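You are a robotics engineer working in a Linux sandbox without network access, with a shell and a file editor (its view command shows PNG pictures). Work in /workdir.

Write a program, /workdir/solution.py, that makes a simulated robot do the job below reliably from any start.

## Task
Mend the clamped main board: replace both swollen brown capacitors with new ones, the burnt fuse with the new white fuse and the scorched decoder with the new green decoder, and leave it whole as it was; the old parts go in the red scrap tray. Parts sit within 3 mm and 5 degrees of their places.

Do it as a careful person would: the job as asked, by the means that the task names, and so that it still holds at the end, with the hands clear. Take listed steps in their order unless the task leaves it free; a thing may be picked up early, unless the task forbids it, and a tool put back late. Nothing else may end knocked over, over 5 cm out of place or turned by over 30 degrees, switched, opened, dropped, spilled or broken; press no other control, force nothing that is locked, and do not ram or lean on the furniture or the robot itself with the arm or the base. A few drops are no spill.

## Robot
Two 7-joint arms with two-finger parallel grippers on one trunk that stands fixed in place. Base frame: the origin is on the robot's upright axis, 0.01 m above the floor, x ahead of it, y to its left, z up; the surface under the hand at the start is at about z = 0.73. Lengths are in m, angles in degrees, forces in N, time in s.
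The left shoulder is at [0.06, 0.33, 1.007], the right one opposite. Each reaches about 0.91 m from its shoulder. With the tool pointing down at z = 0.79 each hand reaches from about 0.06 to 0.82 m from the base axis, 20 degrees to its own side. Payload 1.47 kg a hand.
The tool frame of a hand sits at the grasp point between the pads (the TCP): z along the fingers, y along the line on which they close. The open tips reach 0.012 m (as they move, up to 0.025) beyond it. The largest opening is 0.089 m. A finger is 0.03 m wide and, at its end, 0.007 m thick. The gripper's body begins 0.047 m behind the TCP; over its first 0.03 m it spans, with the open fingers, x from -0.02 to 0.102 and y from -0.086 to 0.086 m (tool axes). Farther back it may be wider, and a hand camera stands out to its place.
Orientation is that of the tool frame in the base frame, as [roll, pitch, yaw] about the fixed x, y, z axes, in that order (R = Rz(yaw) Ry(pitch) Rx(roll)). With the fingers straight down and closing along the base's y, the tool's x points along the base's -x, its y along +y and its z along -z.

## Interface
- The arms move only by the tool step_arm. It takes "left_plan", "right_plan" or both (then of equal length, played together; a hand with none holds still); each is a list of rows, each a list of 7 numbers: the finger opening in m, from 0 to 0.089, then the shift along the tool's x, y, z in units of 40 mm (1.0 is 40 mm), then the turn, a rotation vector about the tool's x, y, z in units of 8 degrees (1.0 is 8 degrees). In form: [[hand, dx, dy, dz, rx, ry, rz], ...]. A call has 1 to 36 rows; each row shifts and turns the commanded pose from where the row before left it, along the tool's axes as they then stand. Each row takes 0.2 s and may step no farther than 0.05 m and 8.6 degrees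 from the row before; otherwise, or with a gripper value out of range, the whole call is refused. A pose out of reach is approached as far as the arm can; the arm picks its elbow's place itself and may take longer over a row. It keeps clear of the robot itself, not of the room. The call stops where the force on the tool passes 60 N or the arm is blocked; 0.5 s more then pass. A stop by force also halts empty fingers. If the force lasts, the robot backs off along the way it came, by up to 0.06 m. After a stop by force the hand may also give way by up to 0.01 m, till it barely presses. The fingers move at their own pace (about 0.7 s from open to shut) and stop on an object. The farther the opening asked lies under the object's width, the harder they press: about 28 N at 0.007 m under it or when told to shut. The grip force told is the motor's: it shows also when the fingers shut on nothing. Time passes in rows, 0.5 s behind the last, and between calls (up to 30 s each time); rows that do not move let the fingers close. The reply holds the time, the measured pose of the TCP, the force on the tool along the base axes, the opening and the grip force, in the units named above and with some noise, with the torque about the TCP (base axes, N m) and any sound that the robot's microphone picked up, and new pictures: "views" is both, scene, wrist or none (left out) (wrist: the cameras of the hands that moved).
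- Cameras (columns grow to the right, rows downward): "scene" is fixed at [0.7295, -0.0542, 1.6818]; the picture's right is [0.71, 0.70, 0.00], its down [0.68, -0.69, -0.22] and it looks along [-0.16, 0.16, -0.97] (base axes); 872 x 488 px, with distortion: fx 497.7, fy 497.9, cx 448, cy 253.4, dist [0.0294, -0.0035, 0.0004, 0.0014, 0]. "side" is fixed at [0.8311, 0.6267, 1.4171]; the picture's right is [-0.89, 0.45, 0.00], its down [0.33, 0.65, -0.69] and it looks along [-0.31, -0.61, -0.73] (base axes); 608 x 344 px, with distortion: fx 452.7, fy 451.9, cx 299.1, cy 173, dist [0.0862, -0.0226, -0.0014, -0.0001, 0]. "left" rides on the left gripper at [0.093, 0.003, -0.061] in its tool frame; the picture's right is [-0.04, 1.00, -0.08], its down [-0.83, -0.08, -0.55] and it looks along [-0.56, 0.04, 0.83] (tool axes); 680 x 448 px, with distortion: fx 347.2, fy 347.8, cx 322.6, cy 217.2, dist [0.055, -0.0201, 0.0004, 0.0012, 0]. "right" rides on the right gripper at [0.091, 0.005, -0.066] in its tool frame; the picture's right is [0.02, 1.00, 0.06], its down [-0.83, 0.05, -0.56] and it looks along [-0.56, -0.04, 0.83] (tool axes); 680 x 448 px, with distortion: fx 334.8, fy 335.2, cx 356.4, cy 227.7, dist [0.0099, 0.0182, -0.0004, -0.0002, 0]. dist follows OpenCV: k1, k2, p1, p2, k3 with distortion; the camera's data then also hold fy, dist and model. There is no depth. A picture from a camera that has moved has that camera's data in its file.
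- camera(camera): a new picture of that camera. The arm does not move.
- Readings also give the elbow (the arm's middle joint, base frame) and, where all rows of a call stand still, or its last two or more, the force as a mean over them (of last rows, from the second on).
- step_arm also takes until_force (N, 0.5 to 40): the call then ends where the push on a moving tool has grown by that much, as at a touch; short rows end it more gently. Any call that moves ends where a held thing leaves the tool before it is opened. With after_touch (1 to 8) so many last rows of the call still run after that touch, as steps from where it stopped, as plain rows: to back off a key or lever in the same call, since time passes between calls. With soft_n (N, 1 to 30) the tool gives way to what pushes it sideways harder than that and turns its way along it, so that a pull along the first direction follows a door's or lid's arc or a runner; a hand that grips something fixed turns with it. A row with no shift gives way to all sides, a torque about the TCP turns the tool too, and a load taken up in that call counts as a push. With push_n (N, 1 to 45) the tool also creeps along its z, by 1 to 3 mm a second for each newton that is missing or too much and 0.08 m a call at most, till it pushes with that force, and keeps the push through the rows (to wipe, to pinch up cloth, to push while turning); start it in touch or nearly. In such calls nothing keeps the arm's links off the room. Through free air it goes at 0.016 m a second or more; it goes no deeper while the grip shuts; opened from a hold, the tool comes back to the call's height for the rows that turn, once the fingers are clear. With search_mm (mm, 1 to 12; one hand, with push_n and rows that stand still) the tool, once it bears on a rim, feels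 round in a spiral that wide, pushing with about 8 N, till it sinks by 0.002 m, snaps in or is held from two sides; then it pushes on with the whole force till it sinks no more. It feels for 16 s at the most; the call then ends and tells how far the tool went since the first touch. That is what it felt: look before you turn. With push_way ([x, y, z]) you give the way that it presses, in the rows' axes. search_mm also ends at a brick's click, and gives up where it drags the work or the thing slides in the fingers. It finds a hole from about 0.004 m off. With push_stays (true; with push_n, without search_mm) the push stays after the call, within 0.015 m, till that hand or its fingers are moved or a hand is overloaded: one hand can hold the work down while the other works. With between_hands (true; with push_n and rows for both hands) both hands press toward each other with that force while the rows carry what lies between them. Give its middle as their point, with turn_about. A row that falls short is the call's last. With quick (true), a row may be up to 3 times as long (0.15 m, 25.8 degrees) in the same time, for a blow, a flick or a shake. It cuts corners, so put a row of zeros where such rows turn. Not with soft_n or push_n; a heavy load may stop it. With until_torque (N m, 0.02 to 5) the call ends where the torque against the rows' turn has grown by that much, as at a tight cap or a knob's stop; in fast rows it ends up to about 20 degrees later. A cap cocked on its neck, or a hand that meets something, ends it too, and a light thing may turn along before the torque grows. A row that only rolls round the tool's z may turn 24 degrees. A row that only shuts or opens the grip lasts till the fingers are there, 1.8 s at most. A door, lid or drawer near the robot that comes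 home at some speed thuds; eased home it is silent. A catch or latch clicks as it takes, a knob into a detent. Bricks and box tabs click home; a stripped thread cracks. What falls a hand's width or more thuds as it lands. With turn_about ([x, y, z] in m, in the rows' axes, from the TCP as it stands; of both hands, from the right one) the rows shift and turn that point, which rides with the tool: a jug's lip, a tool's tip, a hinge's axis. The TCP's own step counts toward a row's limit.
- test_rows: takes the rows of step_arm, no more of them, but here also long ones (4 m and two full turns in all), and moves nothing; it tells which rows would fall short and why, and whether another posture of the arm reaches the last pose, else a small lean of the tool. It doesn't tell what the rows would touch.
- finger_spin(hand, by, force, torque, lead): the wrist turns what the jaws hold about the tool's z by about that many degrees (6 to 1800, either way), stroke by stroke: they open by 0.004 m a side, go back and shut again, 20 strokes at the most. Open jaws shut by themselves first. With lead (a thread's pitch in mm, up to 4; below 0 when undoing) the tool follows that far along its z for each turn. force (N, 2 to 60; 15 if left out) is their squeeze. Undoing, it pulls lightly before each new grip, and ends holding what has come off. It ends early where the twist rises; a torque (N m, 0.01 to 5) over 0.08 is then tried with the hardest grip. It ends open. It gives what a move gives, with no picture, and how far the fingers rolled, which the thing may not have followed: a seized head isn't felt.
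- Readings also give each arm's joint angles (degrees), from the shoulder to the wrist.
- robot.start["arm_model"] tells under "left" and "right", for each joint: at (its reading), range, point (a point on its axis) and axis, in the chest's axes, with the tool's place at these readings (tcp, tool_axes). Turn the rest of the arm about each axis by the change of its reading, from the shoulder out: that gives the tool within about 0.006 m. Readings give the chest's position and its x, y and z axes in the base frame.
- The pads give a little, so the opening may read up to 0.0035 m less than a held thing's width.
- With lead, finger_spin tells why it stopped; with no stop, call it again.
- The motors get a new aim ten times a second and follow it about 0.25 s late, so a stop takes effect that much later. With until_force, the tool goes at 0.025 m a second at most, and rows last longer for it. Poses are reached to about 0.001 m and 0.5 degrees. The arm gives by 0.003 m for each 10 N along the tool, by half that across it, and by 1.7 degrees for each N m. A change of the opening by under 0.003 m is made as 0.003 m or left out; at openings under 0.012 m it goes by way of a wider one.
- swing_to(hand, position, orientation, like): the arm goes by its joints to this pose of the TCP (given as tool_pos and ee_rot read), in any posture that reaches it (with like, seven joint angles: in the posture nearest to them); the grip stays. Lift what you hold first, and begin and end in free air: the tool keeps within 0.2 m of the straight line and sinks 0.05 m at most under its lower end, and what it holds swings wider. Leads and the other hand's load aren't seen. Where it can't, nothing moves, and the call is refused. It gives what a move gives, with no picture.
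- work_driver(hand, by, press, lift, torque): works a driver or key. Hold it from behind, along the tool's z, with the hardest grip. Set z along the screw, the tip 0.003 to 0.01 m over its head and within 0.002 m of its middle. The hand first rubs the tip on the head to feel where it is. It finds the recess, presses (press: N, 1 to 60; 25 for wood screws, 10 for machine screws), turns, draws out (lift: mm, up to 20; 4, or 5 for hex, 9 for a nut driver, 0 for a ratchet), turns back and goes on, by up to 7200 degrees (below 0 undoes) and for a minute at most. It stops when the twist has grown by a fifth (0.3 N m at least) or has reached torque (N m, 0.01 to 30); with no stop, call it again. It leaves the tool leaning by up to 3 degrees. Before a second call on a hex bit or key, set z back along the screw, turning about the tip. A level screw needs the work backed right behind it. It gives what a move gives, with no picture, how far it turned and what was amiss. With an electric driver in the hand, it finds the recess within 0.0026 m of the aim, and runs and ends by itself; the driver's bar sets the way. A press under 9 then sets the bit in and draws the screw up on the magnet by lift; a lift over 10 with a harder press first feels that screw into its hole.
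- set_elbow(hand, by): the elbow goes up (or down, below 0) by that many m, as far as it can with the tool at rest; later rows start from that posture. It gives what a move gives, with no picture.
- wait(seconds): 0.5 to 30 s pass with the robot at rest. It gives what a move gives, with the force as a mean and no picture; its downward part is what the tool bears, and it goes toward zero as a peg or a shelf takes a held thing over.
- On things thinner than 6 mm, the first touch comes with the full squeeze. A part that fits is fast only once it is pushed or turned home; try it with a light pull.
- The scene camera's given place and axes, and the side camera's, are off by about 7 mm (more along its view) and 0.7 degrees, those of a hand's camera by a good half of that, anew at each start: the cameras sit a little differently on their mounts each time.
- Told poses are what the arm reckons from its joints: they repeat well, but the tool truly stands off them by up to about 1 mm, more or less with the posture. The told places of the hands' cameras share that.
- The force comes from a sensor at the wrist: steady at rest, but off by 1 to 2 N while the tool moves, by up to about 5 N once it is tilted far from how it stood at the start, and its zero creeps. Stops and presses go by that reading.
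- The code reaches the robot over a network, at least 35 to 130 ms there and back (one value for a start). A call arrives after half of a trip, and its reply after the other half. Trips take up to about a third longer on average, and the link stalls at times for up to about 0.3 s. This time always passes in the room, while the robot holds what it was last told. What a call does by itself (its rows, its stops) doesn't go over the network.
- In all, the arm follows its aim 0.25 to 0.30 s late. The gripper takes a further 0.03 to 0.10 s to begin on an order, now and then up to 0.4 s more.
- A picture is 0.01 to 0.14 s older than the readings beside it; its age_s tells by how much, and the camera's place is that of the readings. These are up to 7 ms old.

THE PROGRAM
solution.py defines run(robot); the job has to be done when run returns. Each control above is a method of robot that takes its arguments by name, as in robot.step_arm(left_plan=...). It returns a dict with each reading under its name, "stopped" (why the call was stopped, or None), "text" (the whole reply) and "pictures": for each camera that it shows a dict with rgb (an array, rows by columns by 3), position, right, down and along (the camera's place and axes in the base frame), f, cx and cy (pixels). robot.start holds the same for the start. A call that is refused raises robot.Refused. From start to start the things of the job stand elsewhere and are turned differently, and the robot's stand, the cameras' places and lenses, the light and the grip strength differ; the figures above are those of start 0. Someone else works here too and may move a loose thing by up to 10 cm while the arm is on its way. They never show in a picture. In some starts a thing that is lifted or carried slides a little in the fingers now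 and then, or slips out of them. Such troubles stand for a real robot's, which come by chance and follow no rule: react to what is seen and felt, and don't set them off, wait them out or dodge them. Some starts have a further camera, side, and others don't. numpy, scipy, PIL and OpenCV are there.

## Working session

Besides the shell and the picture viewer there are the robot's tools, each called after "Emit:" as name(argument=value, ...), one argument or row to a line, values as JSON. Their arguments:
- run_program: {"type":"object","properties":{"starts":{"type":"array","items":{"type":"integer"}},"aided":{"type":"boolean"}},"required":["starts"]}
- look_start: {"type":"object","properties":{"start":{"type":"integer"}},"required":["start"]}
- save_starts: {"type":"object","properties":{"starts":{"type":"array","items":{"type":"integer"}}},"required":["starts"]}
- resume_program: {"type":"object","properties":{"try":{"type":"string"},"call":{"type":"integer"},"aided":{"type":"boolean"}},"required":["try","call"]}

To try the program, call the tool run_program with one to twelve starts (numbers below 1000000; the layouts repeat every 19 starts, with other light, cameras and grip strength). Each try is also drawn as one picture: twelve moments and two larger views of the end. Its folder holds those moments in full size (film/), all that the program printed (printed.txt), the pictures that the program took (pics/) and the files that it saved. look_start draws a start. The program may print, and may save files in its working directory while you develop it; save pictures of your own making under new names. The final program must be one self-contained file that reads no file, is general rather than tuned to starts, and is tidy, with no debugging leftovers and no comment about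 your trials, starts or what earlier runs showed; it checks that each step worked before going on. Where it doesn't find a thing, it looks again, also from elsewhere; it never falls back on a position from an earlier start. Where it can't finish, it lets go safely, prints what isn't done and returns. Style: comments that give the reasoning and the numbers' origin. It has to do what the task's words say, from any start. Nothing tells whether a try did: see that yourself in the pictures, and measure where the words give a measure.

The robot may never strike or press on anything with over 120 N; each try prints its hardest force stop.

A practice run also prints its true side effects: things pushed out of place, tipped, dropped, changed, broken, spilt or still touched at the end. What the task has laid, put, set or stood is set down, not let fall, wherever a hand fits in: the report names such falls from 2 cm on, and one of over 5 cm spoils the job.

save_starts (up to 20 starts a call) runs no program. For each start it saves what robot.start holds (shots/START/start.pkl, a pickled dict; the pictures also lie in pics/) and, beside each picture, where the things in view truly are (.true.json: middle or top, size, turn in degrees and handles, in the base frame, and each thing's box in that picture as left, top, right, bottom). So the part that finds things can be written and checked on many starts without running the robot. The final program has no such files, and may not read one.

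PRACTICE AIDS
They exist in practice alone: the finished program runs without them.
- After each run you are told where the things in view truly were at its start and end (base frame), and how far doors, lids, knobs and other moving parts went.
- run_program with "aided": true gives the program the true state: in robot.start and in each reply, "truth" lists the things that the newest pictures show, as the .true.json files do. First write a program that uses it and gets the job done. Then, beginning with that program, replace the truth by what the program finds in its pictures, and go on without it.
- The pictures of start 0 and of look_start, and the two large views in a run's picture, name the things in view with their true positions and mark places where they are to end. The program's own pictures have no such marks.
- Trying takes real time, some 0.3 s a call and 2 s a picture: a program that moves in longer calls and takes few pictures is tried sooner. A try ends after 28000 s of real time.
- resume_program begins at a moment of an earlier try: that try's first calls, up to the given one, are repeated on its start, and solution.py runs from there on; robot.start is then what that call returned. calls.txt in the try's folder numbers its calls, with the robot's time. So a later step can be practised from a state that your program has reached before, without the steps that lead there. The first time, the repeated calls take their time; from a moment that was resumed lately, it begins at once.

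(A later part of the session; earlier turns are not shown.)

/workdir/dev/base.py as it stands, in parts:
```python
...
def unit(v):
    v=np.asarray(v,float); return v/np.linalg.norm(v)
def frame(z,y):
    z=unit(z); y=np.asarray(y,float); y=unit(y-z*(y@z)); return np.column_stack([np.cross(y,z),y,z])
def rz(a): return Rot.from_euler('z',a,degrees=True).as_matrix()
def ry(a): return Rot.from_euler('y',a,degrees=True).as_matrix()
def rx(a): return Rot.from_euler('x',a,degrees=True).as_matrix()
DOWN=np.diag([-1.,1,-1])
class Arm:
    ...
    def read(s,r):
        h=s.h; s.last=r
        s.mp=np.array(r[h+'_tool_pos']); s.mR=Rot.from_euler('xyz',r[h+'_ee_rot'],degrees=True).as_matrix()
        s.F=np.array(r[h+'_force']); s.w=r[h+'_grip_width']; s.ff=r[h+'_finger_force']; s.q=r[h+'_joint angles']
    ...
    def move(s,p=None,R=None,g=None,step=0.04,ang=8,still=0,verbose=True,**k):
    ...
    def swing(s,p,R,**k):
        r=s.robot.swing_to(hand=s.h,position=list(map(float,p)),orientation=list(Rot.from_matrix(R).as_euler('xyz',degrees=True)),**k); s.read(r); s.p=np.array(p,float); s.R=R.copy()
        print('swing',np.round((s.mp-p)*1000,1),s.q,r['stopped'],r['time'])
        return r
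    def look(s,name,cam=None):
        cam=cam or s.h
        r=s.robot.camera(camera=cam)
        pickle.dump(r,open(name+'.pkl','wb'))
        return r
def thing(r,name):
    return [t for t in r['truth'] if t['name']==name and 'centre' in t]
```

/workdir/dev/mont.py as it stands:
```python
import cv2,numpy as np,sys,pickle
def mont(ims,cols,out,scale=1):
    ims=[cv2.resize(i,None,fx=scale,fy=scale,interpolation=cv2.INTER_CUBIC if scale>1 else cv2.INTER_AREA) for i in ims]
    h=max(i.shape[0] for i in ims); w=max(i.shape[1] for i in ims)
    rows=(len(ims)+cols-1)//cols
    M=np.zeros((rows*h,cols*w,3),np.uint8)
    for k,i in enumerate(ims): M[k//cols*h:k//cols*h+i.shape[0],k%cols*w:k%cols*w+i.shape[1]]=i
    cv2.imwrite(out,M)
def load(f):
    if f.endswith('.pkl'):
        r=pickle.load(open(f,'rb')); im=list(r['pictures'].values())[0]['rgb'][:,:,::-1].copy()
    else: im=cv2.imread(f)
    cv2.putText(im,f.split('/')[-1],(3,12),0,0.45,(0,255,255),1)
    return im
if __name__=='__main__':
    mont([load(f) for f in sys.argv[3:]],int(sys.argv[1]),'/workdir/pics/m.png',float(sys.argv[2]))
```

View /workdir/pics/m.png

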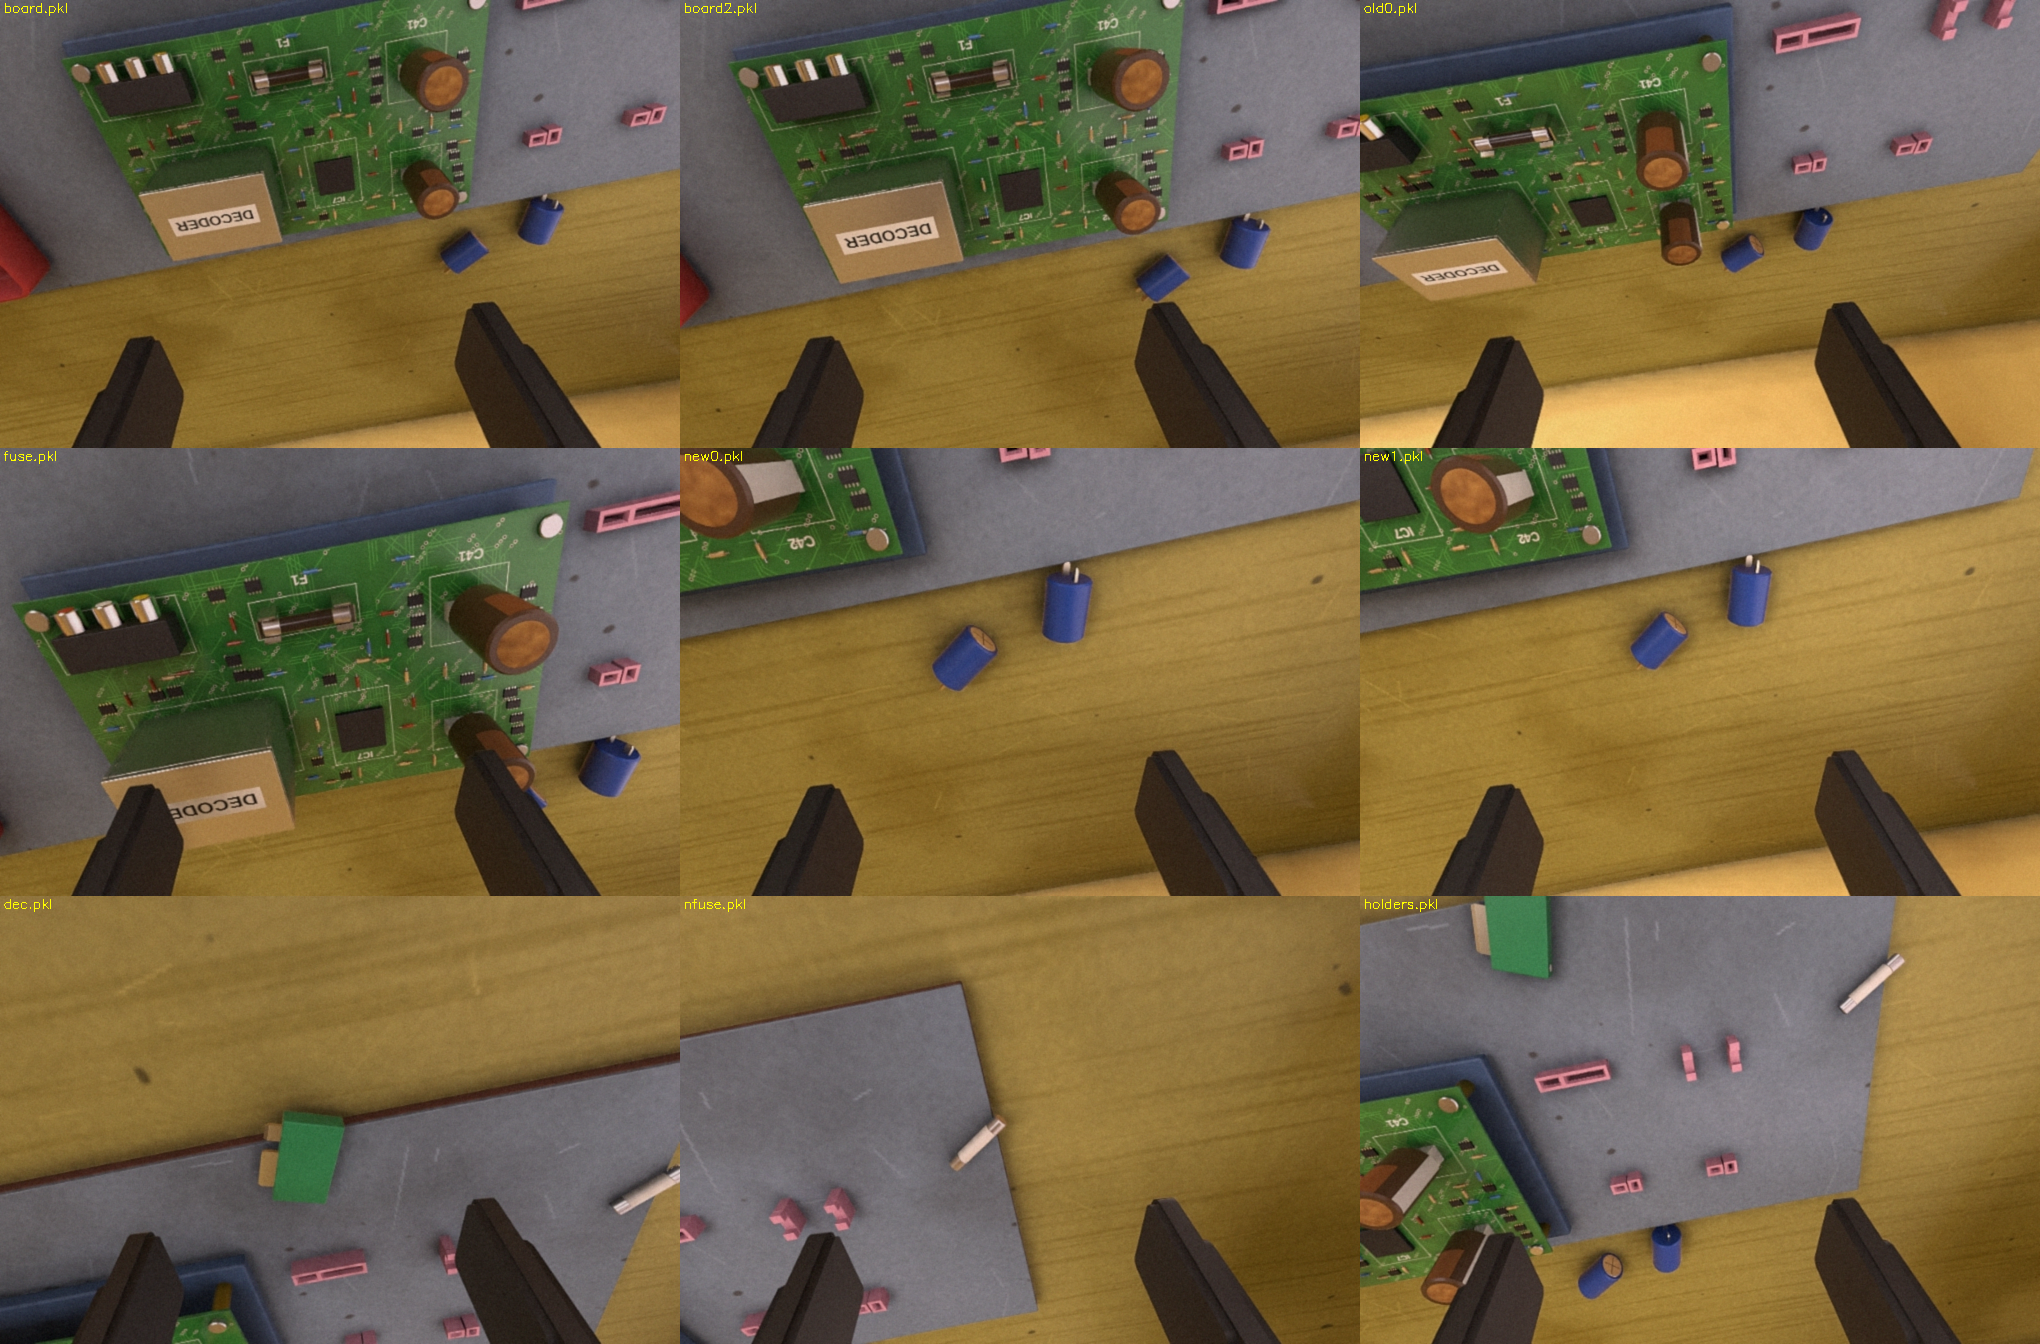

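```bash
cd /workdir; cat > dev/kin.py <<'E'
def turn(axis,a):
    x,y,z=axis; c,s=np.cos(a),np.sin(a); C=1-c
    return np.array([[c+x*x*C,x*y*C-z*s,x*z*C+y*s],[y*x*C+z*s,c+y*y*C,y*z*C-x*s],[z*x*C-y*s,z*y*C+x*s,c+z*z*C]])
class Kin:
    def __init__(s,start,h):
        m=start['arm_model'][h]; c=np.array(start['chest position']); A=np.array(start['chest axes']).T
        s.at=np.array(m['at']); s.rng=np.array(m['range']); s.pt=np.array(m['point'])@A.T+c
        s.ax=np.array([unit(a) for a in np.array(m['axis'])@A.T]); s.tcp=A@m['tcp']+c; s.R=A@np.array(m['tool_axes']).T
    def fk(s,q):
        R=np.eye(3);t=np.zeros(3);P=[];A=[]
        for p,a,d in zip(s.pt,s.ax,np.radians(q-s.at)):
            P.append(R@p+t);A.append(R@a);Q=turn(a,d);t=t+R@(p-Q@p);R=R@Q
        return R@s.tcp+t,R@s.R,np.array(P),np.array(A)
    def ik(s,p,R,q):
        q=np.array(q,float)
        for i in range(60):
            pp,RR,P,A=s.fk(q)
            e=np.r_[p-pp,0.3*Rot.from_matrix(R@RR.T).as_rotvec()]
            if np.linalg.norm(e)<3e-4:
                q[6]=(q[6]+180)%360-180
                return q
            J=np.vstack([np.cross(A,pp-P).T,0.3*A.T]); J[:,2]=0
            d=np.degrees(J.T@np.linalg.solve(J@J.T+1e-4*np.eye(6),e))
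            q+=d*min(1,25/np.abs(d).max()); q[:6]=np.clip(q[:6],s.rng[:6,0],s.rng[:6,1])
        return None
E
cat dev/base.py dev/kin.py > /tmp/k.py; cat >> /tmp/k.py <<'E'
st=pickle.load(open('shots/0/start.pkl','rb'))
np.set_printoptions(precision=3,suppress=True,linewidth=160)
for h in ['left','right']:
    K=Kin(st,h)
    print(K.fk(np.zeros(7)))
    sg=1 if h=='left' else -1
    for x in [0.4,0.5,0.6,0.7,0.74,0.76,0.78,0.8]:
        print(h,x,K.ik(np.array([x,0.3*sg,0.76]),DOWN,[0,20,0,90,0,70,-150]))
import glob
K=Kin(st,'left')
for f in ['board','board2','old0','old1','fuse','cover','new0','new1','dec','nfuse','holders']:
    r=pickle.load(open(f'runs/002_start0/{f}.pkl','rb')); print(f,r['left_joint angles'],K.fk(np.array(r['left_joint angles']))[0]-r['left_tool_pos'],r['left_elbow'])
print(r.keys())
E
python3 /tmp/k.py
```

```text
(array([-0.041,  0.33 ,  1.889]), array([[-1.,  0., -0.],
       [-0., -1.,  0.],
       [-0.,  0.,  1.]]), array([[ 0.06 ,  0.33 ,  1.007],
       [ 0.06 ,  0.33 ,  1.007],
       [ 0.06 ,  0.33 ,  1.3  ],
       [ 0.112,  0.33 ,  1.3  ],
       [ 0.035,  0.33 ,  1.643],
       [ 0.035,  0.33 ,  1.643],
       [-0.041,  0.33 ,  1.74 ]]), array([[ 0.,  0., -1.],
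       [-0.,  1.,  0.],
       [-0.,  0., -1.],
       [-0.,  1.,  0.],
       [-0., -0., -1.],
       [-0.,  1., -0.],
       [ 0., -0., -1.]]))
left 0.4 [   5.025    2.997    0.     155.492    0.019   21.516 -175.012]
left 0.5 [   3.889   16.882    0.     134.988    0.013   28.135 -176.143]
left 0.6 [   3.172   30.847    0.     111.753    0.009   37.401 -176.856]
left 0.7 [   2.68    47.607    0.      82.097    0.005   50.296 -177.346]
left 0.74 [   2.523   56.663    0.      65.651    0.003   57.678 -177.502]
left 0.76 [   2.452   62.859    0.      54.298    0.002   62.844 -177.573]
left 0.78 [   2.384   72.852    0.      35.892    0.001   71.249 -177.64 ]
left 0.8 None
(array([-0.041, -0.33 ,  1.89 ]), array([[-1.,  0., -0.],
       [-0., -1.,  0.],
       [-0.,  0.,  1.]]), array([[ 0.06 , -0.33 ,  1.007],
       [ 0.06 , -0.33 ,  1.007],
       [ 0.06 , -0.33 ,  1.3  ],
       [ 0.113, -0.33 ,  1.3  ],
       [ 0.035, -0.33 ,  1.643],
       [ 0.035, -0.33 ,  1.643],
       [-0.041, -0.33 ,  1.74 ]]), array([[ 0.,  0.,  1.],
       [-0.,  1.,  0.],
       [-0.,  0.,  1.],
       [-0.,  1., -0.],
       [-0.,  0.,  1.],
       [-0.,  1.,  0.],
       [-0.,  0.,  1.]]))
right 0.4 [   5.05     2.993    0.     155.513    0.      21.494 -174.937]
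right 0.5 [   3.904   16.87     0.     135.017   -0.002   28.113 -176.082]
right 0.6 [   3.18    30.827    0.     111.793   -0.003   37.377 -176.806]
right 0.7 [   2.683   47.573    0.      82.16    -0.004   50.264 -177.303]
right 0.74 [   2.526   56.614    0.      65.738   -0.005   57.636 -177.462]
right 0.76 [   2.454   62.791    0.      54.418   -0.005   62.788 -177.535]
right 0.78 [   2.386   72.7      0.      36.167   -0.006   71.123 -177.604]
right 0.8 NoneTraceback (most recent call last):
  File "/tmp/k.py", line 85, in <module>
    r=pickle.load(open(f'runs/002_start0/{f}.pkl','rb')); print(f,r['left_joint angles'],K.fk(np.array(r['left_joint angles']))[0]-r['left_tool_pos'],r['left_elbow'])
                                                                  ~^^^^^^^^^^^^^^^^^^^^^
KeyError: 'left_joint angles'
```

```bash
cd /workdir; python3 - <<'E'
s=open('dev/base.py').read()
s=s.replace("        pickle.dump(r,open(name+'.pkl','wb'))","        r['state']={k:v for k,v in Arm.latest.items() if k!='pictures'}\n        pickle.dump(r,open(name+'.pkl','wb'))").replace("h=s.h; s.last=r","h=s.h; s.last=r; Arm.latest=r")
open('dev/base.py','w').write(s)
E
cat > dev/e2.py <<'E'
CAM=np.array([0.093,0,-0.061]); AX=unit([-0.56,0,0.83])
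def pose_view(c,yaw,tilt,d,roll=0,ax=unit([-0.45,0,0.89])):
    R=rz(yaw+180)@DOWN@ry(tilt)@rx(roll)
    return np.array(c)-R@(CAM+ax*d),R
def run(robot):
    s=robot.start
    L=Arm(robot,'left'); Rr=Arm(robot,'right')
    b=np.array(thing(s,'clamped main board')[0]['centre'])
    Rr.swing([0.45,-0.35,1.0],rz(180)@DOWN,like=[0,20,0,110,0,60,0])
    L.swing([0.45,0.25,1.0],rz(180)@DOWN,like=[0,20,0,110,0,60,0])
    print(L.last['text'],L.last.keys())
    def view(A,name,*a,**k):
        p,R=pose_view(*a,**k)
        if p[2]<A.p[2]: A.move([p[0],p[1],A.p[2]],R,verbose=False)
        else: A.move([A.p[0],A.p[1],p[2]],verbose=False)
        A.p,A.R=A.mp,A.mR
        A.move(p,R); print(name,A.q); A.move(still=2); A.p,A.R=A.mp,A.mR; r=A.look(name); return r
    for i,(yaw,tilt,d,roll) in enumerate([(0,20,0.22,0),(0,0,0.2,0),(-80,10,0.2,0),(80,10,0.2,0),(0,40,0.17,0),(0,15,0.2,25),(0,15,0.2,-25)]):
        r=view(L,f'calL{i}',b,yaw,tilt,d,roll)
    print(r.keys(),r['text'])
    view(L,'hold0',[0.64,0.26,0.745],0,27,0.16)
    view(L,'hold1',[0.675,0.225,0.745],90,35,0.075,ax=AX)
    view(L,'hold2',[0.59,0.22,0.745],-90,35,0.075,ax=AX)
    view(L,'hold3',[0.64,0.26,0.745],0,27,0.2)
    f=thing(s,'burnt fuse')[0]['centre']
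    view(L,'fuse0',f,0,35,0.06,ax=AX)
    view(L,'fuse1',f,0,5,0.10,ax=AX)
    L.move(L.p+[0,0,0.05])
    view(L,'fuse2',f,-90,5,0.14,ax=AX)
    L.move([0.45,0.35,1.0],rz(180)@DOWN)
    for i,(yaw,tilt,d,roll) in enumerate([(30,20,0.22,0),(30,5,0.2,0),(-40,10,0.2,20),(100,10,0.2,-20),(30,40,0.17,0),(30,15,0.2,25),(30,15,0.2,-25)]):
        view(Rr,f'calR{i}',b+[-0.02,-0.02,0],yaw,tilt,d,roll)
    # look at the right gripper with the left camera
    P=np.array([0.5,-0.05,0.9])
    Rr.move(P,rz(180)@DOWN,g=0.02)
    L.move(*pose_view(P+[0,0,0.03],90,-30,0.26)); L.look('g0')
    Rr.move(P,rz(270)@DOWN,g=0.02); L.look('g1')
    Rr.move(g=0.089); L.look('g2')
    Rr.move(g=0.0); L.look('g3')
E
cat dev/base.py dev/e2.py > solution.py
```

```text
(no output)
```

Emit:
run_program(
  starts=[0],
  aided=true,
)

```text
start 0: the program ran to its end; ended at 127 s after 97 calls; force stops 3, the hardest at 91 N; side effects: none; picture: runs/003_start0/film.png
truly, at the start (base frame, m): clamped main board middle [0.653, 0.088, 0.756], turned -84.0 degrees; new blue capacitor middle [0.732, 0.256, 0.74], turned 86.0 degrees; new blue capacitor middle [0.761, 0.203, 0.74], turned -45.0 degrees; new white fuse middle [0.562, 0.364, 0.741], turned 135.0 degrees; new green decoder middle [0.526, 0.212, 0.741], turned 167.0 degrees; tin shield cover middle [0.675, 0.045, 0.779], turned -84.0 degrees; swollen brown capacitor middle [0.62, 0.148, 0.78], turned -84.0 degrees; swollen brown capacitor middle [0.675, 0.154, 0.78], turned -84.0 degrees; burnt fuse middle [0.617, 0.086, 0.771], turned -84.0 degrees; red scrap tray top [0.691, -0.164, 0.742], turned -83.0 degrees; red scrap tray middle [0.691, -0.164, 0.751], turned -83.0 degrees; blue cloth middle [0.662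, -0.448, 0.751], its own corners [[0.796, -0.481, 0.731], [0.743, -0.411, 0.731], [0.591, -0.392, 0.731], [0.541, -0.543, 0.752]], 28% lying open; slate work mat middle [0.638, 0.065, 0.739], turned -83.0 degrees
truly, at the end (base frame, m): clamped main board middle [0.629, 0.092, 0.756], turned -70.0 degrees; new blue capacitor middle [0.732, 0.256, 0.74], turned 86.0 degrees; new blue capacitor middle [0.761, 0.203, 0.74], turned -45.0 degrees; new white fuse middle [0.562, 0.364, 0.741], turned 135.0 degrees; new green decoder middle [0.526, 0.212, 0.741], turned 167.0 degrees; tin shield cover middle [0.661, 0.055, 0.779], turned -70.0 degrees; swollen brown capacitor middle [0.583, 0.142, 0.78], turned -71.0 degrees; swollen brown capacitor middle [0.615, 0.141, 0.773], turned 95.0 degrees; burnt fuse middle [0.595, 0.082, 0.771], turned -70.0 degrees; red scrap tray top [0.691, -0.164, 0.742], turned -83.0 degrees; slate work mat middle [0.638, 0.065, 0.739], turned -83.0 degrees; red scrap tray middle [0.691, -0.164, 0.751], turned -83.0 degrees
0.3  1.5  0.6] rot [0.2 0.2 0.2] F [0.2 0.2 0.1] w 0.0888 0.1 stop None {}
right t 90.0 tgt [0.6218 0.0615 0.8728] err [-0.5 -0.5  0.6] rot [ 0.  -0.1 -0.2] F [0.2 0.7 0.6] w 0.0888 0.0 stop None {}
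calR1 [24.2, 45.5, 17.1, 69.3, -14.4, 62.1, 12.3]
right t 91.2 tgt [0.6218 0.0615 0.8728] err [-0.6 -0.5  0.3] rot [ 0.  -0.1 -0.2] F [0.1 0.6 0.4] w 0.0888 0.1 stop None {}
right t 94.8 tgt [0.5904 0.0513 0.8642] err [ 0.7  0.2 -0.1] rot [-0.1 -0.2  0.2] F [0.5 0.3 0.1] w 0.0888 0.1 stop None {}
calR2 [36.3, 28.7, 0.0, 103.7, -10.4, 26.0, 82.8]
right t 96.0 tgt [0.5904 0.0513 0.8642] err [ 0.5  0.3 -0.2] rot [-0.1 -0.2  0.2] F [0.6 0.4 0.1] w 0.0888 0.1 stop None {}
right t 101.0 tgt [0.5972 0.0395 0.8642] err [-0.6  0.1  0.7] rot [ 0.1  0.2 -0.1] F [0.2 0.5 0.2] w 0.0888 0.0 stop None {}
calR3 [4.5, 33.1, 33.3, 103.1, -32.3, 29.3, -42.5]
right t 102.2 tgt [0.5972 0.0395 0.8642] err [-0.6  0.1  0.6] rot [ 0.   0.3 -0.1] F [0.3 0.2 0.4] w 0.0888 0.1 stop None {}
right t 106.1 tgt [0.5717 0.0326 0.815 ] err [-0.1 -0.1 -0.3] rot [-0.2 -0.3  0. ] F [ 0.1  0.4 -0.4] w 0.0888 0.0 stop None {}
calR4 [52.0, 32.3, -21.5, 122.9, -24.5, -15.0, 33.5]
right t 107.4 tgt [0.5717 0.0326 0.815 ] err [ 0.  -0.3 -0.1] rot [-0.2 -0.3  0. ] F [ 0.1  0.5 -0.4] w 0.0888 0.1 stop None {}
right t 110.4 tgt [0.6317 0.0099 0.8581] err [ 0.4 -0.5  0.9] rot [ 0.  0. -0.] F [-0.5  0.7 -0.3] w 0.0888 0.0 stop None {}
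calR5 [-12.0, 48.1, 47.6, 89.5, -9.3, 42.9, -6.3]
right t 111.6 tgt [0.6317 0.0099 0.8581] err [ 0.1 -0.2  0.9] rot [-0.  -0.1 -0. ] F [-0.5  0.7 -0.3] w 0.0888 0.0 stop None {}
right t 115.4 tgt [0.582  0.0959 0.8581] err [-0.   0.1 -0.1] rot [-0.1 -0.2 -0.1] F [0.8 0.  0.1] w 0.0888 0.0 stop None {}
calR6 [37.2, 43.6, 14.9, 77.5, -45.0, 62.1, 43.7]
right t 116.6 tgt [0.582  0.0959 0.8581] err [-0.2  0.1 -0.3] rot [-0.  -0.1 -0. ] F [0.6 0.1 0.4] w 0.0888 0.0 stop None {}
right t 118.5 tgt [ 0.5  -0.05  0.9 ] err [0.1 0.  0. ] rot [ 0.1  0.1 -0. ] F [0.  0.1 0.5] w 0.0196 0.0 stop None {}
left t 120.0 tgt [0.5    0.0566 1.066 ] err [-35.8 204.5 -47.7] rot [ 16.6 -16.8 -61. ] F [-0.2 -0.3 -0.1] w 0.0888 0.0 stop None {}
right t 123.1 tgt [ 0.5  -0.05  0.9 ] err [ 0.3 -0.2  0.2] rot [0.1 0.1 0.2] F [-0.1  0.3  0.3] w 0.0196 0.0 stop None {}
right t 124.9 tgt [ 0.5  -0.05  0.9 ] err [-0.1  0.1  0.2] rot [ 0.  -0.   0.1] F [0.1 0.4 0.4] w 0.0888 0.1 stop None {}
right t 126.4 tgt [ 0.5  -0.05  0.9 ] err [-0.1  0.1  0.2] rot [ 0.  -0.   0.1] F [0.  0.3 0.4] w 0.0 21.5 stop None {}
```

```bash
cd /workdir/runs/003_start0; grep -v "stop None" printed.txt | cut -c1-260 | head -70; python3 ../../dev/mont.py 3 1 calL0.pkl hold0.pkl hold1.pkl hold2.pkl fuse0.pkl fuse1.pkl fuse2.pkl calR0.pkl g1.pkl
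```

```text
swing [-0.3 -0.1 -0.2] [-4.5, -16.5, 1.3, 128.5, 0.5, 67.9, -3.4] None 3.7
swing [-0.4  0.  -0.3] [8.6, -15.0, 2.7, 127.0, 0.9, 67.9, 11.0] None 7.6
time: 7.6
left_tool_pos: [0.4496, 0.25, 0.9997]
left_ee_rot: [179.9, 0.0, 0.2]
left_force: [0.0, 0.0, 0.2]
left_moment: [0.01, 0.01, 0.01]
left_grip_width: 0.0888
left_finger_force: 0.0
left_joint angles: [8.6, -15.0, 2.7, 127.0, 0.9, 67.9, 11.0]
left_elbow: [0.035, 0.3311, 1.304]
right_tool_pos: [0.4499, -0.35, 1.0]
right_ee_rot: [-180.0, -0.1, 0.1]
right_force: [0.2, 0.1, 0.0]
right_moment: [-0.01, 0.03, -0.01]
right_grip_width: 0.0888
right_finger_force: 0.0
right_joint angles: [-4.5, -16.5, 1.3, 128.4, 0.5, 67.9, -3.4]
right_elbow: [0.0272, -0.3262, 1.3032]
chest position: [-0.0001, -0.0002, 1.0072]
chest axes: [[1.0, 0.0, 0.0], [0.0, 1.0, 0.0], [0.0, 0.0, 1.0]] dict_keys(['stopped', 'text', 'time', 'left_tool_pos', 'left_ee_rot', 'left_force', 'left_moment', 'left_grip_width', 'left_finger_force', 'left_joint angles', 'left_elbow', 'right_tool_pos', 'rig
calL0 [17.4, 19.7, 8.4, 111.9, -21.7, 32.0, 41.8]
calL1 [13.3, 38.5, 12.6, 78.9, -8.7, 63.5, 27.1]
calL2 [-6.6, 36.2, 31.0, 89.8, -10.8, 53.6, -55.4]
calL3 [32.3, 42.7, -7.4, 71.6, -4.9, 68.9, 108.6]
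calL4 [42.4, 24.1, -20.4, 121.2, -92.0, 8.4, 115.4]
calL5 [38.3, 41.4, -2.2, 78.7, -29.7, 67.1, 53.6]
calL6 [-14.7, 24.0, 31.5, 116.9, 22.9, 24.1, -10.6]
dict_keys(['stopped', 'text', 'taken', 'truth', 'pictures', 'state']) taken
hold0 [14.2, 17.3, -10.1, 136.8, -27.8, -1.0, 33.4]
left t 50.0 tgt [0.675  0.1825 0.7167] err [ 4.4  5.  59.7] rot [-0.1  3.4 -0.8] F [-2.2  1.4  3.2] w 0.0895 1.3 stop stopped in row 3 (left hand): the force on the tool passed its limit at 91 N (the readings are from after the stop); the commanded pose is now
hold1 [41.3, 65.9, -34.4, 58.7, -0.2, 76.3, 109.3]
left t 57.8 tgt [0.59   0.2625 0.7167] err [ 1.6 -0.4 38.8] rot [-0.5  0.3  0.1] F [-2.2 -0.4  5.5] w 0.0892 0.9 stop stopped in row 2 (left hand): the force on the tool passed its limit at 72 N (the readings are from after the stop); the commanded pose is now
hold2 [-1.5, 66.4, -17.6, 63.7, -124.9, -71.3, 51.8]
hold3 [47.4, 32.7, -54.7, 109.2, -127.9, -31.3, 143.0]
left t 67.9 tgt [0.5748 0.086  0.7277] err [-0.1  2.5 70.2] rot [ 4.1 -1.8  1.3] F [-2.5  0.2  4.6] w 0.0895 1.8 stop stopped in row 4 (left hand): the force on the tool passed its limit at 87 N (the readings are from after the stop); the commanded pose is now
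fuse0 [80.1, 56.7, -69.5, 105.8, -112.3, -27.9, 161.9]
fuse1 [50.2, 77.8, -75.4, 55.9, -108.9, -79.9, 177.0]
fuse2 [31.8, 80.7, -78.9, 28.6, -98.2, -90.6, 118.5]
calR0 [20.4, 29.3, 17.2, 99.1, -17.2, 33.7, 16.7]
calR1 [24.2, 45.5, 17.1, 69.3, -14.4, 62.1, 12.3]
calR2 [36.3, 28.7, 0.0, 103.7, -10.4, 26.0, 82.8]
calR3 [4.5, 33.1, 33.3, 103.1, -32.3, 29.3, -42.5]
calR4 [52.0, 32.3, -21.5, 122.9, -24.5, -15.0, 33.5]
calR5 [-12.0, 48.1, 47.6, 89.5, -9.3, 42.9, -6.3]
calR6 [37.2, 43.6, 14.9, 77.5, -45.0, 62.1, 43.7]
```

View /workdir/pics/m.png

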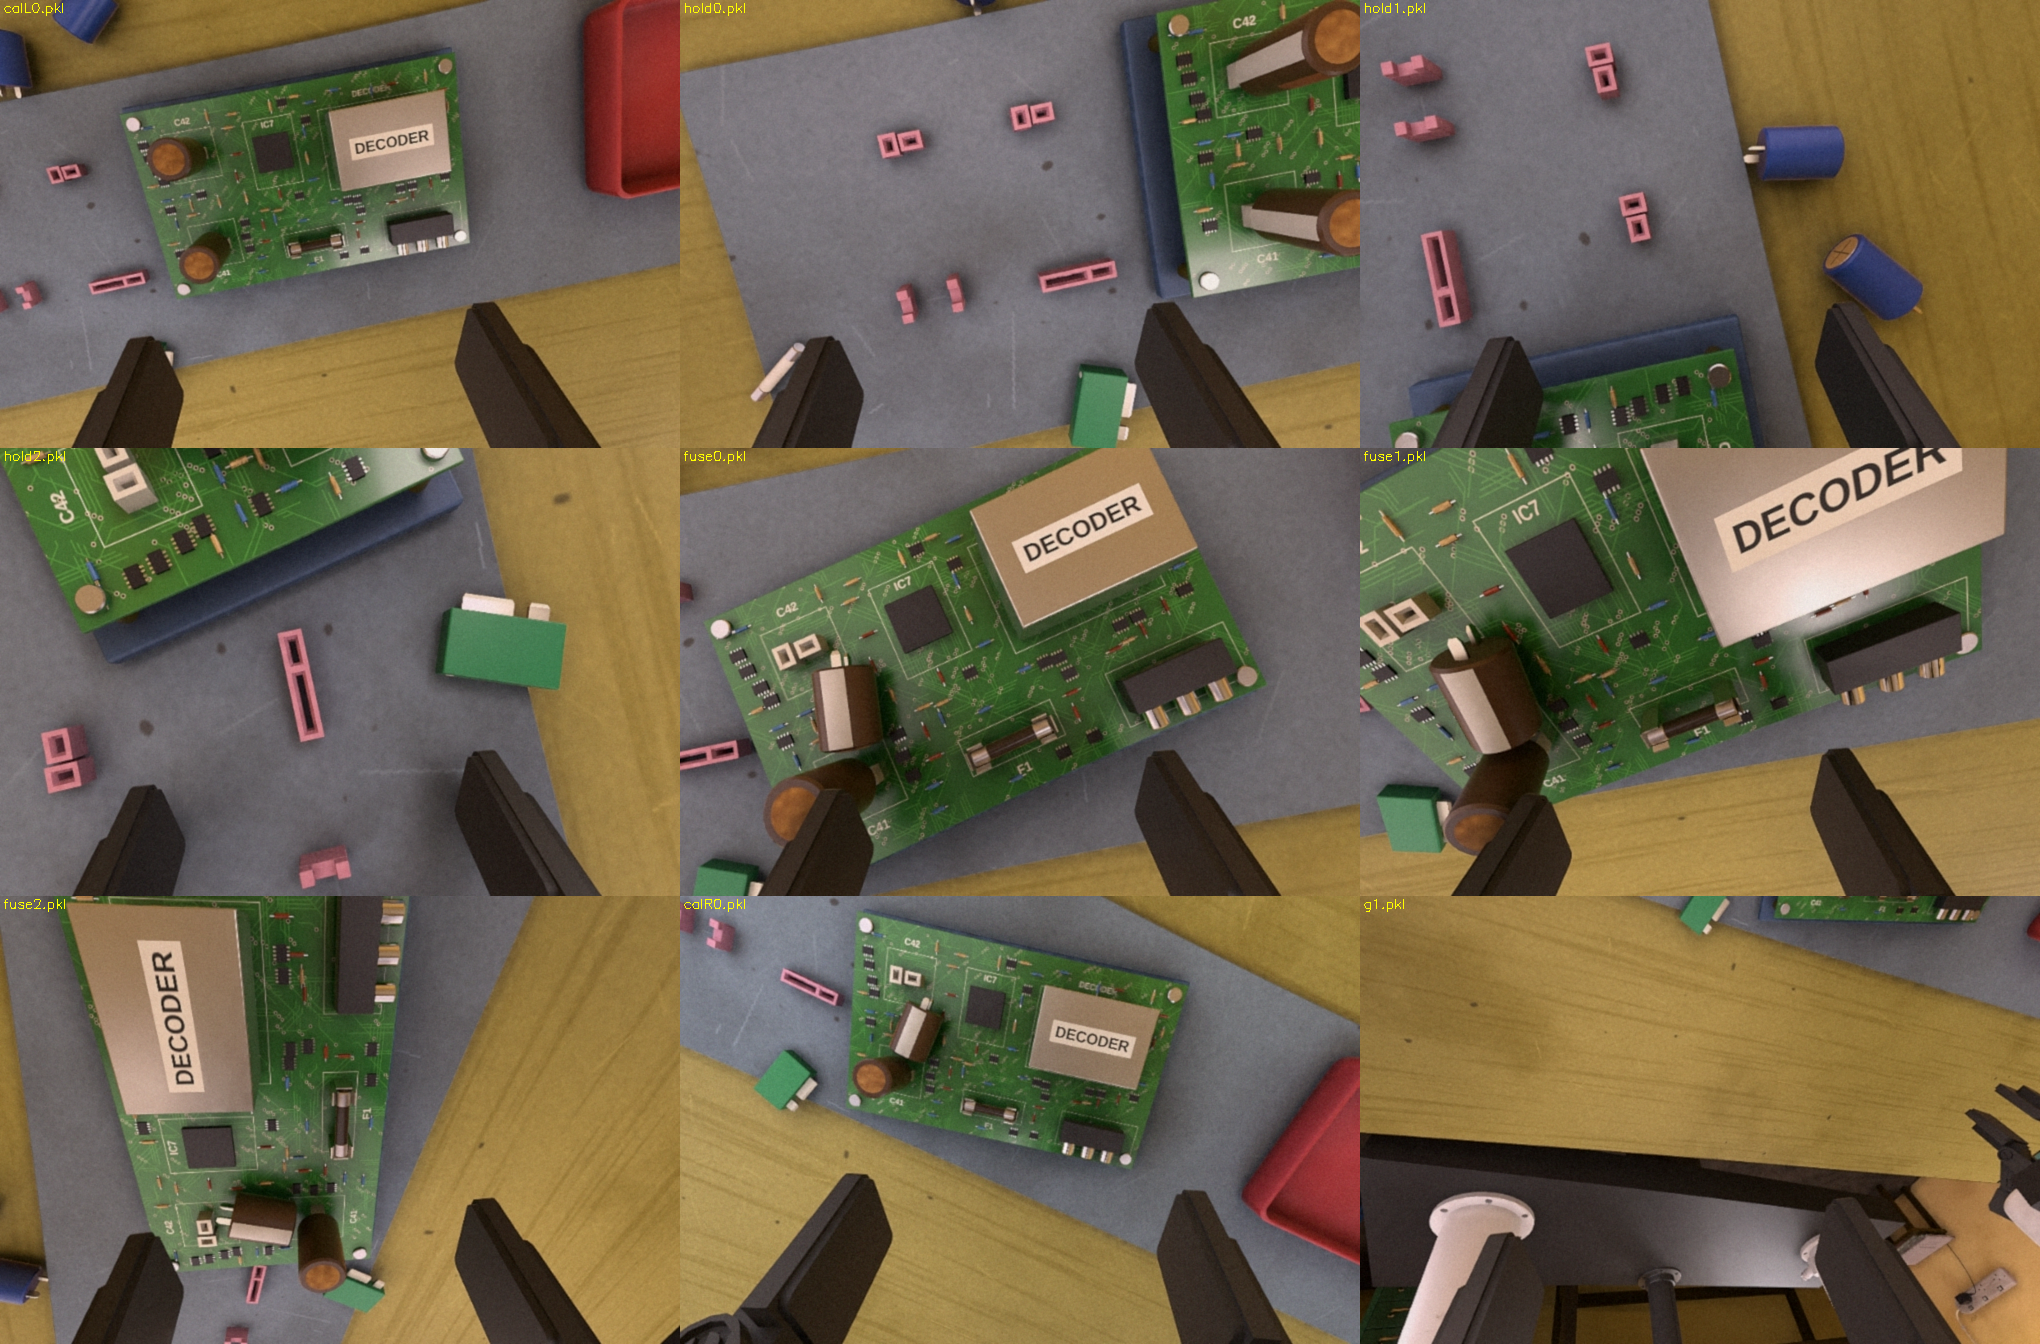

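```bash
cd /workdir; cat > dev/vis.py <<'E'
import numpy as np, cv2, pickle
from scipy.spatial.transform import Rotation as Rot
from scipy.optimize import least_squares
np.set_printoptions(precision=4,suppress=True,linewidth=170)
class View:
    def __init__(s,f,h=None):
        r=pickle.load(open(f,'rb')); h=h or list(r['pictures'])[0]; p=r['pictures'][h]; s.r=r; s.h=h
        s.rgb=p['rgb']; s.K=np.array([[p['f'],0,p['cx']],[0,p.get('fy',p['f']),p['cy']],[0,0,1]]); s.d=np.array(p['dist'],float)
        U,_,V=np.linalg.svd(np.column_stack([p['right'],p['down'],p['along']])); s.R0=U@V; s.c0=np.array(p['position']); s.R=s.R0; s.c=s.c0
        st=r.get('state',r)
        if h in('left','right') and h+'_tool_pos' in st:
            s.tp=np.array(st[h+'_tool_pos']); s.tR=Rot.from_euler('xyz',st[h+'_ee_rot'],degrees=True).as_matrix()
    def fix(s,x): s.c=s.c0+s.R0@x[:3]; s.R=s.R0@Rot.from_rotvec(x[3:6]).as_matrix(); return s
    def proj(s,P):
        Q=(np.asarray(P,float)-s.c)@s.R; x=Q[...,0]/Q[...,2]; y=Q[...,1]/Q[...,2]; r2=x*x+y*y; k1,k2,p1,p2,k3=s.d
        g=1+r2*(k1+r2*(k2+r2*k3))
        return np.stack([(x*g+2*p1*x*y+p2*(r2+2*x*x))*s.K[0,0]+s.K[0,2],(y*g+p1*(r2+2*y*y)+2*p2*x*y)*s.K[1,1]+s.K[1,2]],-1)
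    def ray(s,uv):
        n=cv2.undistortPoints(np.asarray(uv,float).reshape(-1,1,2),s.K,s.d).reshape(-1,2); d=np.c_[n,np.ones(len(n))]@s.R.T
        return d/np.linalg.norm(d,axis=1)[:,None]
    def hit(s,uv,z):
        d=s.ray(uv); return s.c+d*((z-s.c[2])/d[:,2])[:,None]
    def rect(s,o,ex,ey,w,h,res):
        u,v=np.meshgrid((np.arange(w)-(w-1)/2)*res,(np.arange(h)-(h-1)/2)*res)
        m=s.proj(o+u[...,None]*ex+v[...,None]*ey).astype(np.float32)
        return cv2.remap(s.rgb,m[...,0],m[...,1],cv2.INTER_CUBIC),m
def tri(views,uvs):
    A=np.zeros((3,3));b=np.zeros(3)
    for v,uv in zip(views,uvs):
        d=v.ray(uv)[0]; M=np.eye(3)-np.outer(d,d); A+=M; b+=M@v.c
    return np.linalg.solve(A,b)
E
cat > dev/cal1.py <<'E'
from vis import *
import sys
def calib(V,o,verbose=True,pp=False):
    sift=cv2.SIFT_create(contrastThreshold=0.02); F=[]
    for v in V:
        im,m=v.rect(np.array(o),np.array([0,-1,0.]),np.array([-1,0,0.]),600,420,0.0004)
        k,d=sift.detectAndCompute(cv2.cvtColor(im,cv2.COLOR_RGB2GRAY),None); k=np.array([a.pt for a in k],np.float32)-0.25
        F.append((k,d,cv2.remap(m,k[:,:1],k[:,1:],cv2.INTER_LINEAR)[:,0]))
    M=[]
    for i in range(len(V)):
        for j in range(i):
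            mm=[a for a,b in cv2.BFMatcher().knnMatch(F[i][1],F[j][1],k=2) if a.distance<0.75*b.distance]
            a=np.array([x.queryIdx for x in mm]);b=np.array([x.trainIdx for x in mm])
            H,ok=cv2.findHomography(F[i][0][a],F[j][0][b],cv2.RANSAC,1.0); ok=ok[:,0]>0
            M.append((i,j,F[i][2][a[ok]],F[j][2][b[ok]]))
    if verbose: print([len(m[2]) for m in M])
    def res(x):
        for v in V: v.fix(x)
        return np.concatenate([(V[i].hit(a+x[7:9]*pp,x[6])-V[j].hit(b+x[7:9]*pp,x[6]))[:,:2].ravel() for i,j,a,b in M])*1000
    r=least_squares(res,np.r_[np.zeros(6),o[2],0,0],x_scale=[.001]*7+[1,1],loss='soft_l1',f_scale=0.3)
    if verbose: print(r.x[:3]*1000,np.degrees(r.x[3:6]),r.x[6:],np.sqrt(np.mean(r.fun**2)))
    return r.x
if __name__=='__main__':
  for n,o in(('L',[0.653,0.088,0.762]),('R',[0.629,0.092,0.762])):
    V=[View(f'../runs/003_start0/cal{n}{i}.pkl') for i in range(7)]
    calib(V,o,pp=True)
    x=calib(V,o); np.save(f'cal0{n}.npy',x)
    for sub in([0,2,3],[2,3,4],[1,2,3,4],[2,3,5,6]): calib([V[i] for i in sub],o)
E
cd dev; python3 cal1.py
```

```text
[83, 76, 54, 102, 74, 49, 66, 66, 73, 80, 68, 63, 85, 43, 45, 67, 85, 38, 111, 57, 51]
[-3.6205 -4.8146 13.3125] [-0.3219 -0.558   1.1071] [ 0.7614  1.8028 -2.0695] 3.313559252422502
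[92, 72, 40, 118, 66, 58, 59, 43, 75, 82, 68, 52, 70, 44, 53, 64, 59, 29, 96, 51, 37]
[-3.9715 -5.1449 15.4192] [-0.0198 -0.1672  0.7532] [0.7613 0.     0.    ] 3.7317981166187
[74, 112, 60]
[-5.4299 -3.682   2.9119] [ 0.1887  0.6971 -1.9059] [0.7616 0.     0.    ] 0.15560666531237577
[64, 56, 75]
[-0.8862 -4.1674  9.1571] [ 0.0448 -1.0881  1.5163] [0.7616 0.     0.    ] 0.19498802768219714
[50, 79, 66, 48, 72, 90]
[-1.1853 -4.2192 11.5009] [ 0.0867 -1.0892  1.9307] [0.7613 0.     0.    ] 0.1998817247261631
[56, 76, 45, 32, 100, 37]
[-3.5064 -4.5565 15.0878] [ 0.1515 -0.3256  0.7915] [0.7613 0.     0.    ] 0.20233048905064416
[116, 30, 35, 62, 51, 14, 80, 90, 50, 91, 55, 73, 35, 28, 43, 87, 100, 21, 68, 76, 30]
[ 3.0159  1.4402 14.554 ] [-1.0565 -2.0482  0.7444] [ 0.763  11.7048 -7.3975] 6.4544022532044725
[117, 31, 37, 56, 45, 28, 93, 76, 57, 86, 56, 76, 38, 31, 44, 95, 93, 20, 71, 71, 39]
[ 2.081   0.7688 16.4704] [-0.0614  0.0235  0.8547] [0.7632 0.     0.    ] 8.01061449004849
[26, 52, 23]
[  5.0982 -13.127  144.9143] [  6.1679 -14.6627  77.9751] [0.7668 0.     0.    ] 0.9546729591354332
[4, 10, 11]
[  2.2645 -55.8183 237.1113] [ 14.9109   3.7531 -56.3938] [0.6984 0.     0.    ] 6.404433956471186
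[4, 4, 8, 11, 10, 7]
[  5.5693 -39.1732 211.9747] [ -0.532   4.881 -33.139] [0.7436 0.     0.    ] 8.339205733641704
[4, 12, 28, 6, 30, 39]
[  4.1516 -31.0697 200.1921] [ 2.5296 12.0709 19.6793] [0.7561 0.     0.    ] 0.12050439155511501
```

```bash
cd /workdir; cat > dev/e0.py <<'E'
CAM=np.array([0.093,0,-0.061]); AX=unit([-0.56,0,0.83]); Z=np.array([0,0,1.])
OUT=rz(180)@DOWN
def pose_view(c,yaw,tilt,d,roll=0,ax=unit([-0.45,0,0.89]),floor=0.815):
    R=rz(yaw)@OUT@ry(tilt)@rx(roll)
    p=np.array(c)-R@(CAM+ax*d)
    low=min((p+R@q)[2] for q in([0.015,.05,.02],[0.015,-.05,.02],[-0.015,.05,.02],[-0.015,-.05,.02],[.11,0,-.045],[0,.09,-.047],[0,-.09,-.047]))
    if low<floor: p=p-R@ax*(floor-low)/-(R@ax)[2]
    return p,R
def go(A,p,R=None,**k):
    p=np.array(p,float)
    if p[2]<A.p[2]-0.01: A.move([p[0],p[1],A.p[2]],R,verbose=False,**k)
    elif p[2]>A.p[2]+0.01: A.move([A.p[0],A.p[1],p[2]],verbose=False)
    return A.move(p,R,**k)
def view(A,name,*a,**k):
    p,R=pose_view(*a,**k); go(A,p,R,still=1); return A.look(name)
E
cat > dev/e3.py <<'E'
def run(robot):
    s=robot.start
    L=Arm(robot,'left'); Rr=Arm(robot,'right')
    B=thing(s,'clamped main board')[0]; b=np.array(B['centre']); by=B['yaw']+90
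    Rr.swing([0.45,-0.35,1.0],OUT,like=[0,20,0,110,0,60,0])
    L.swing([0.45,0.25,1.0],OUT,like=[0,20,0,110,0,60,0])
    def cal(A,n,y0):
        for i,(o,yaw,tilt,d,roll) in enumerate([([0,0,0],0,20,0.27,0),([0,0.07,0],0,20,0.17,0),([0,-0.07,0],0,20,0.17,0),([-.04,0,0],-80,10,0.2,15),([-.04,0,0],80,10,0.2,-15),([-0.04,0,0],0,0,0.15,0)]):
            view(A,f'cal{n}{i}',b+o,y0+yaw,tilt,d,roll)
    cal(Rr,'R',20); go(Rr,[0.45,-0.35,1.0],OUT)
    cal(L,'L',0)
    for g in [0.089,0.06,0.04,0.02,0.006,0]:
        go(L,[0.5,0.33,0.765],OUT,g=g,still=4)
        r=L.move([0.5,0.33,0.735],step=0.002,until_force=3); print('TOUCH',g,L.mp,L.F)
    print(r['text'])
    go(L,[0.5,0.33,0.86],OUT)
    tray=np.array(thing(s,'red scrap tray')[0]['centre'])
    def pull(name,c,ztcp,yaw,g0,dest):
        R=rz(yaw)@OUT
        go(L,[c[0],c[1],ztcp+0.03],R,g=g0,still=2)
        L.move([c[0],c[1],ztcp],step=0.005,until_force=4)
        L.move(g=0,still=2); L.look(name+'_a')
        for k in range(12):
            r=L.move(L.p+0.001*Z,still=2)
            if 'click' in r['text'] or 'sound' in r['text']: print(r['text'])
        L.move([L.p[0],L.p[1],0.87]); L.look(name+'_b')
        L.move([dest[0],dest[1],0.87]); L.move([dest[0],dest[1],0.75],step=0.005,until_force=3)
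        L.move(g=g0,still=2); L.move([dest[0],dest[1],0.87])
    cv=thing(s,'tin shield cover')[0]['centre']
    pull('cover',cv,0.798,by,0.075,[0.46,0.05])
    r=view(L,'olddec0',[cv[0],cv[1],0.77],0,30,0.12); print(r['truth'])
    d=thing(r,'scorched decoder')[0]['centre']
    view(L,'olddec1',[cv[0]-0.02,cv[1],0.77],-80,10,0.12,15)
    pull('dec',d,d[2]+0.022,by,0.056,[0.46,0.13])
    for i,t in enumerate(thing(s,'swollen brown capacitor')): pull(f'cap{i}',t['centre'],0.805,by,0.04,[0.46,0.2+0.07*i])
    f=thing(s,'burnt fuse')[0]['centre']
    view(L,'fuse0',f,0,10,0.1,ax=AX,floor=0.785)
    view(L,'fuse1',f,-90,0,0.1,ax=AX,floor=0.785)
    view(L,'fuse2',f,0,-20,0.1,ax=AX,floor=0.785)
    pull('fuse',f,f[2]+0.023,by-90,0.02,[0.46,0.36])
    view(L,'clip0',f,0,30,0.1,ax=AX,floor=0.785)
    view(L,'clip1',f,-90,0,0.1,ax=AX,floor=0.785)
    view(L,'sock0',[0.648,0.15,0.77],0,30,0.1,floor=0.785)
    view(L,'sock1',[0.64,0.15,0.77],-80,10,0.1,floor=0.785)
    view(L,'slot0',[cv[0],cv[1],0.77],0,30,0.1,floor=0.785)
    view(L,'slot1',[cv[0]-0.02,cv[1],0.77],-80,10,0.1,15,floor=0.785)
    view(L,'all',b,0,25,0.17)
    go(L,[0.45,0.25,1.0],OUT)
    P=np.array([0.5,-0.08,0.9])
    Rr.move(P,OUT,g=0.02)
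    R=frame([0,-0.55,-0.83],[1,0,0]); R=rz(90)@OUT@ry(-20)
    L.move(P+[0,0,0.03]-R@(CAM+unit([-0.7,0,0.7])*0.3),R); L.look('g0')
    Rr.move(P,rz(-90)@OUT,g=0.02); L.look('g1')
    Rr.move(g=0.089); L.look('g2')
E
cat dev/base.py dev/e0.py dev/e3.py > solution.py
```

```text
(no output)
```

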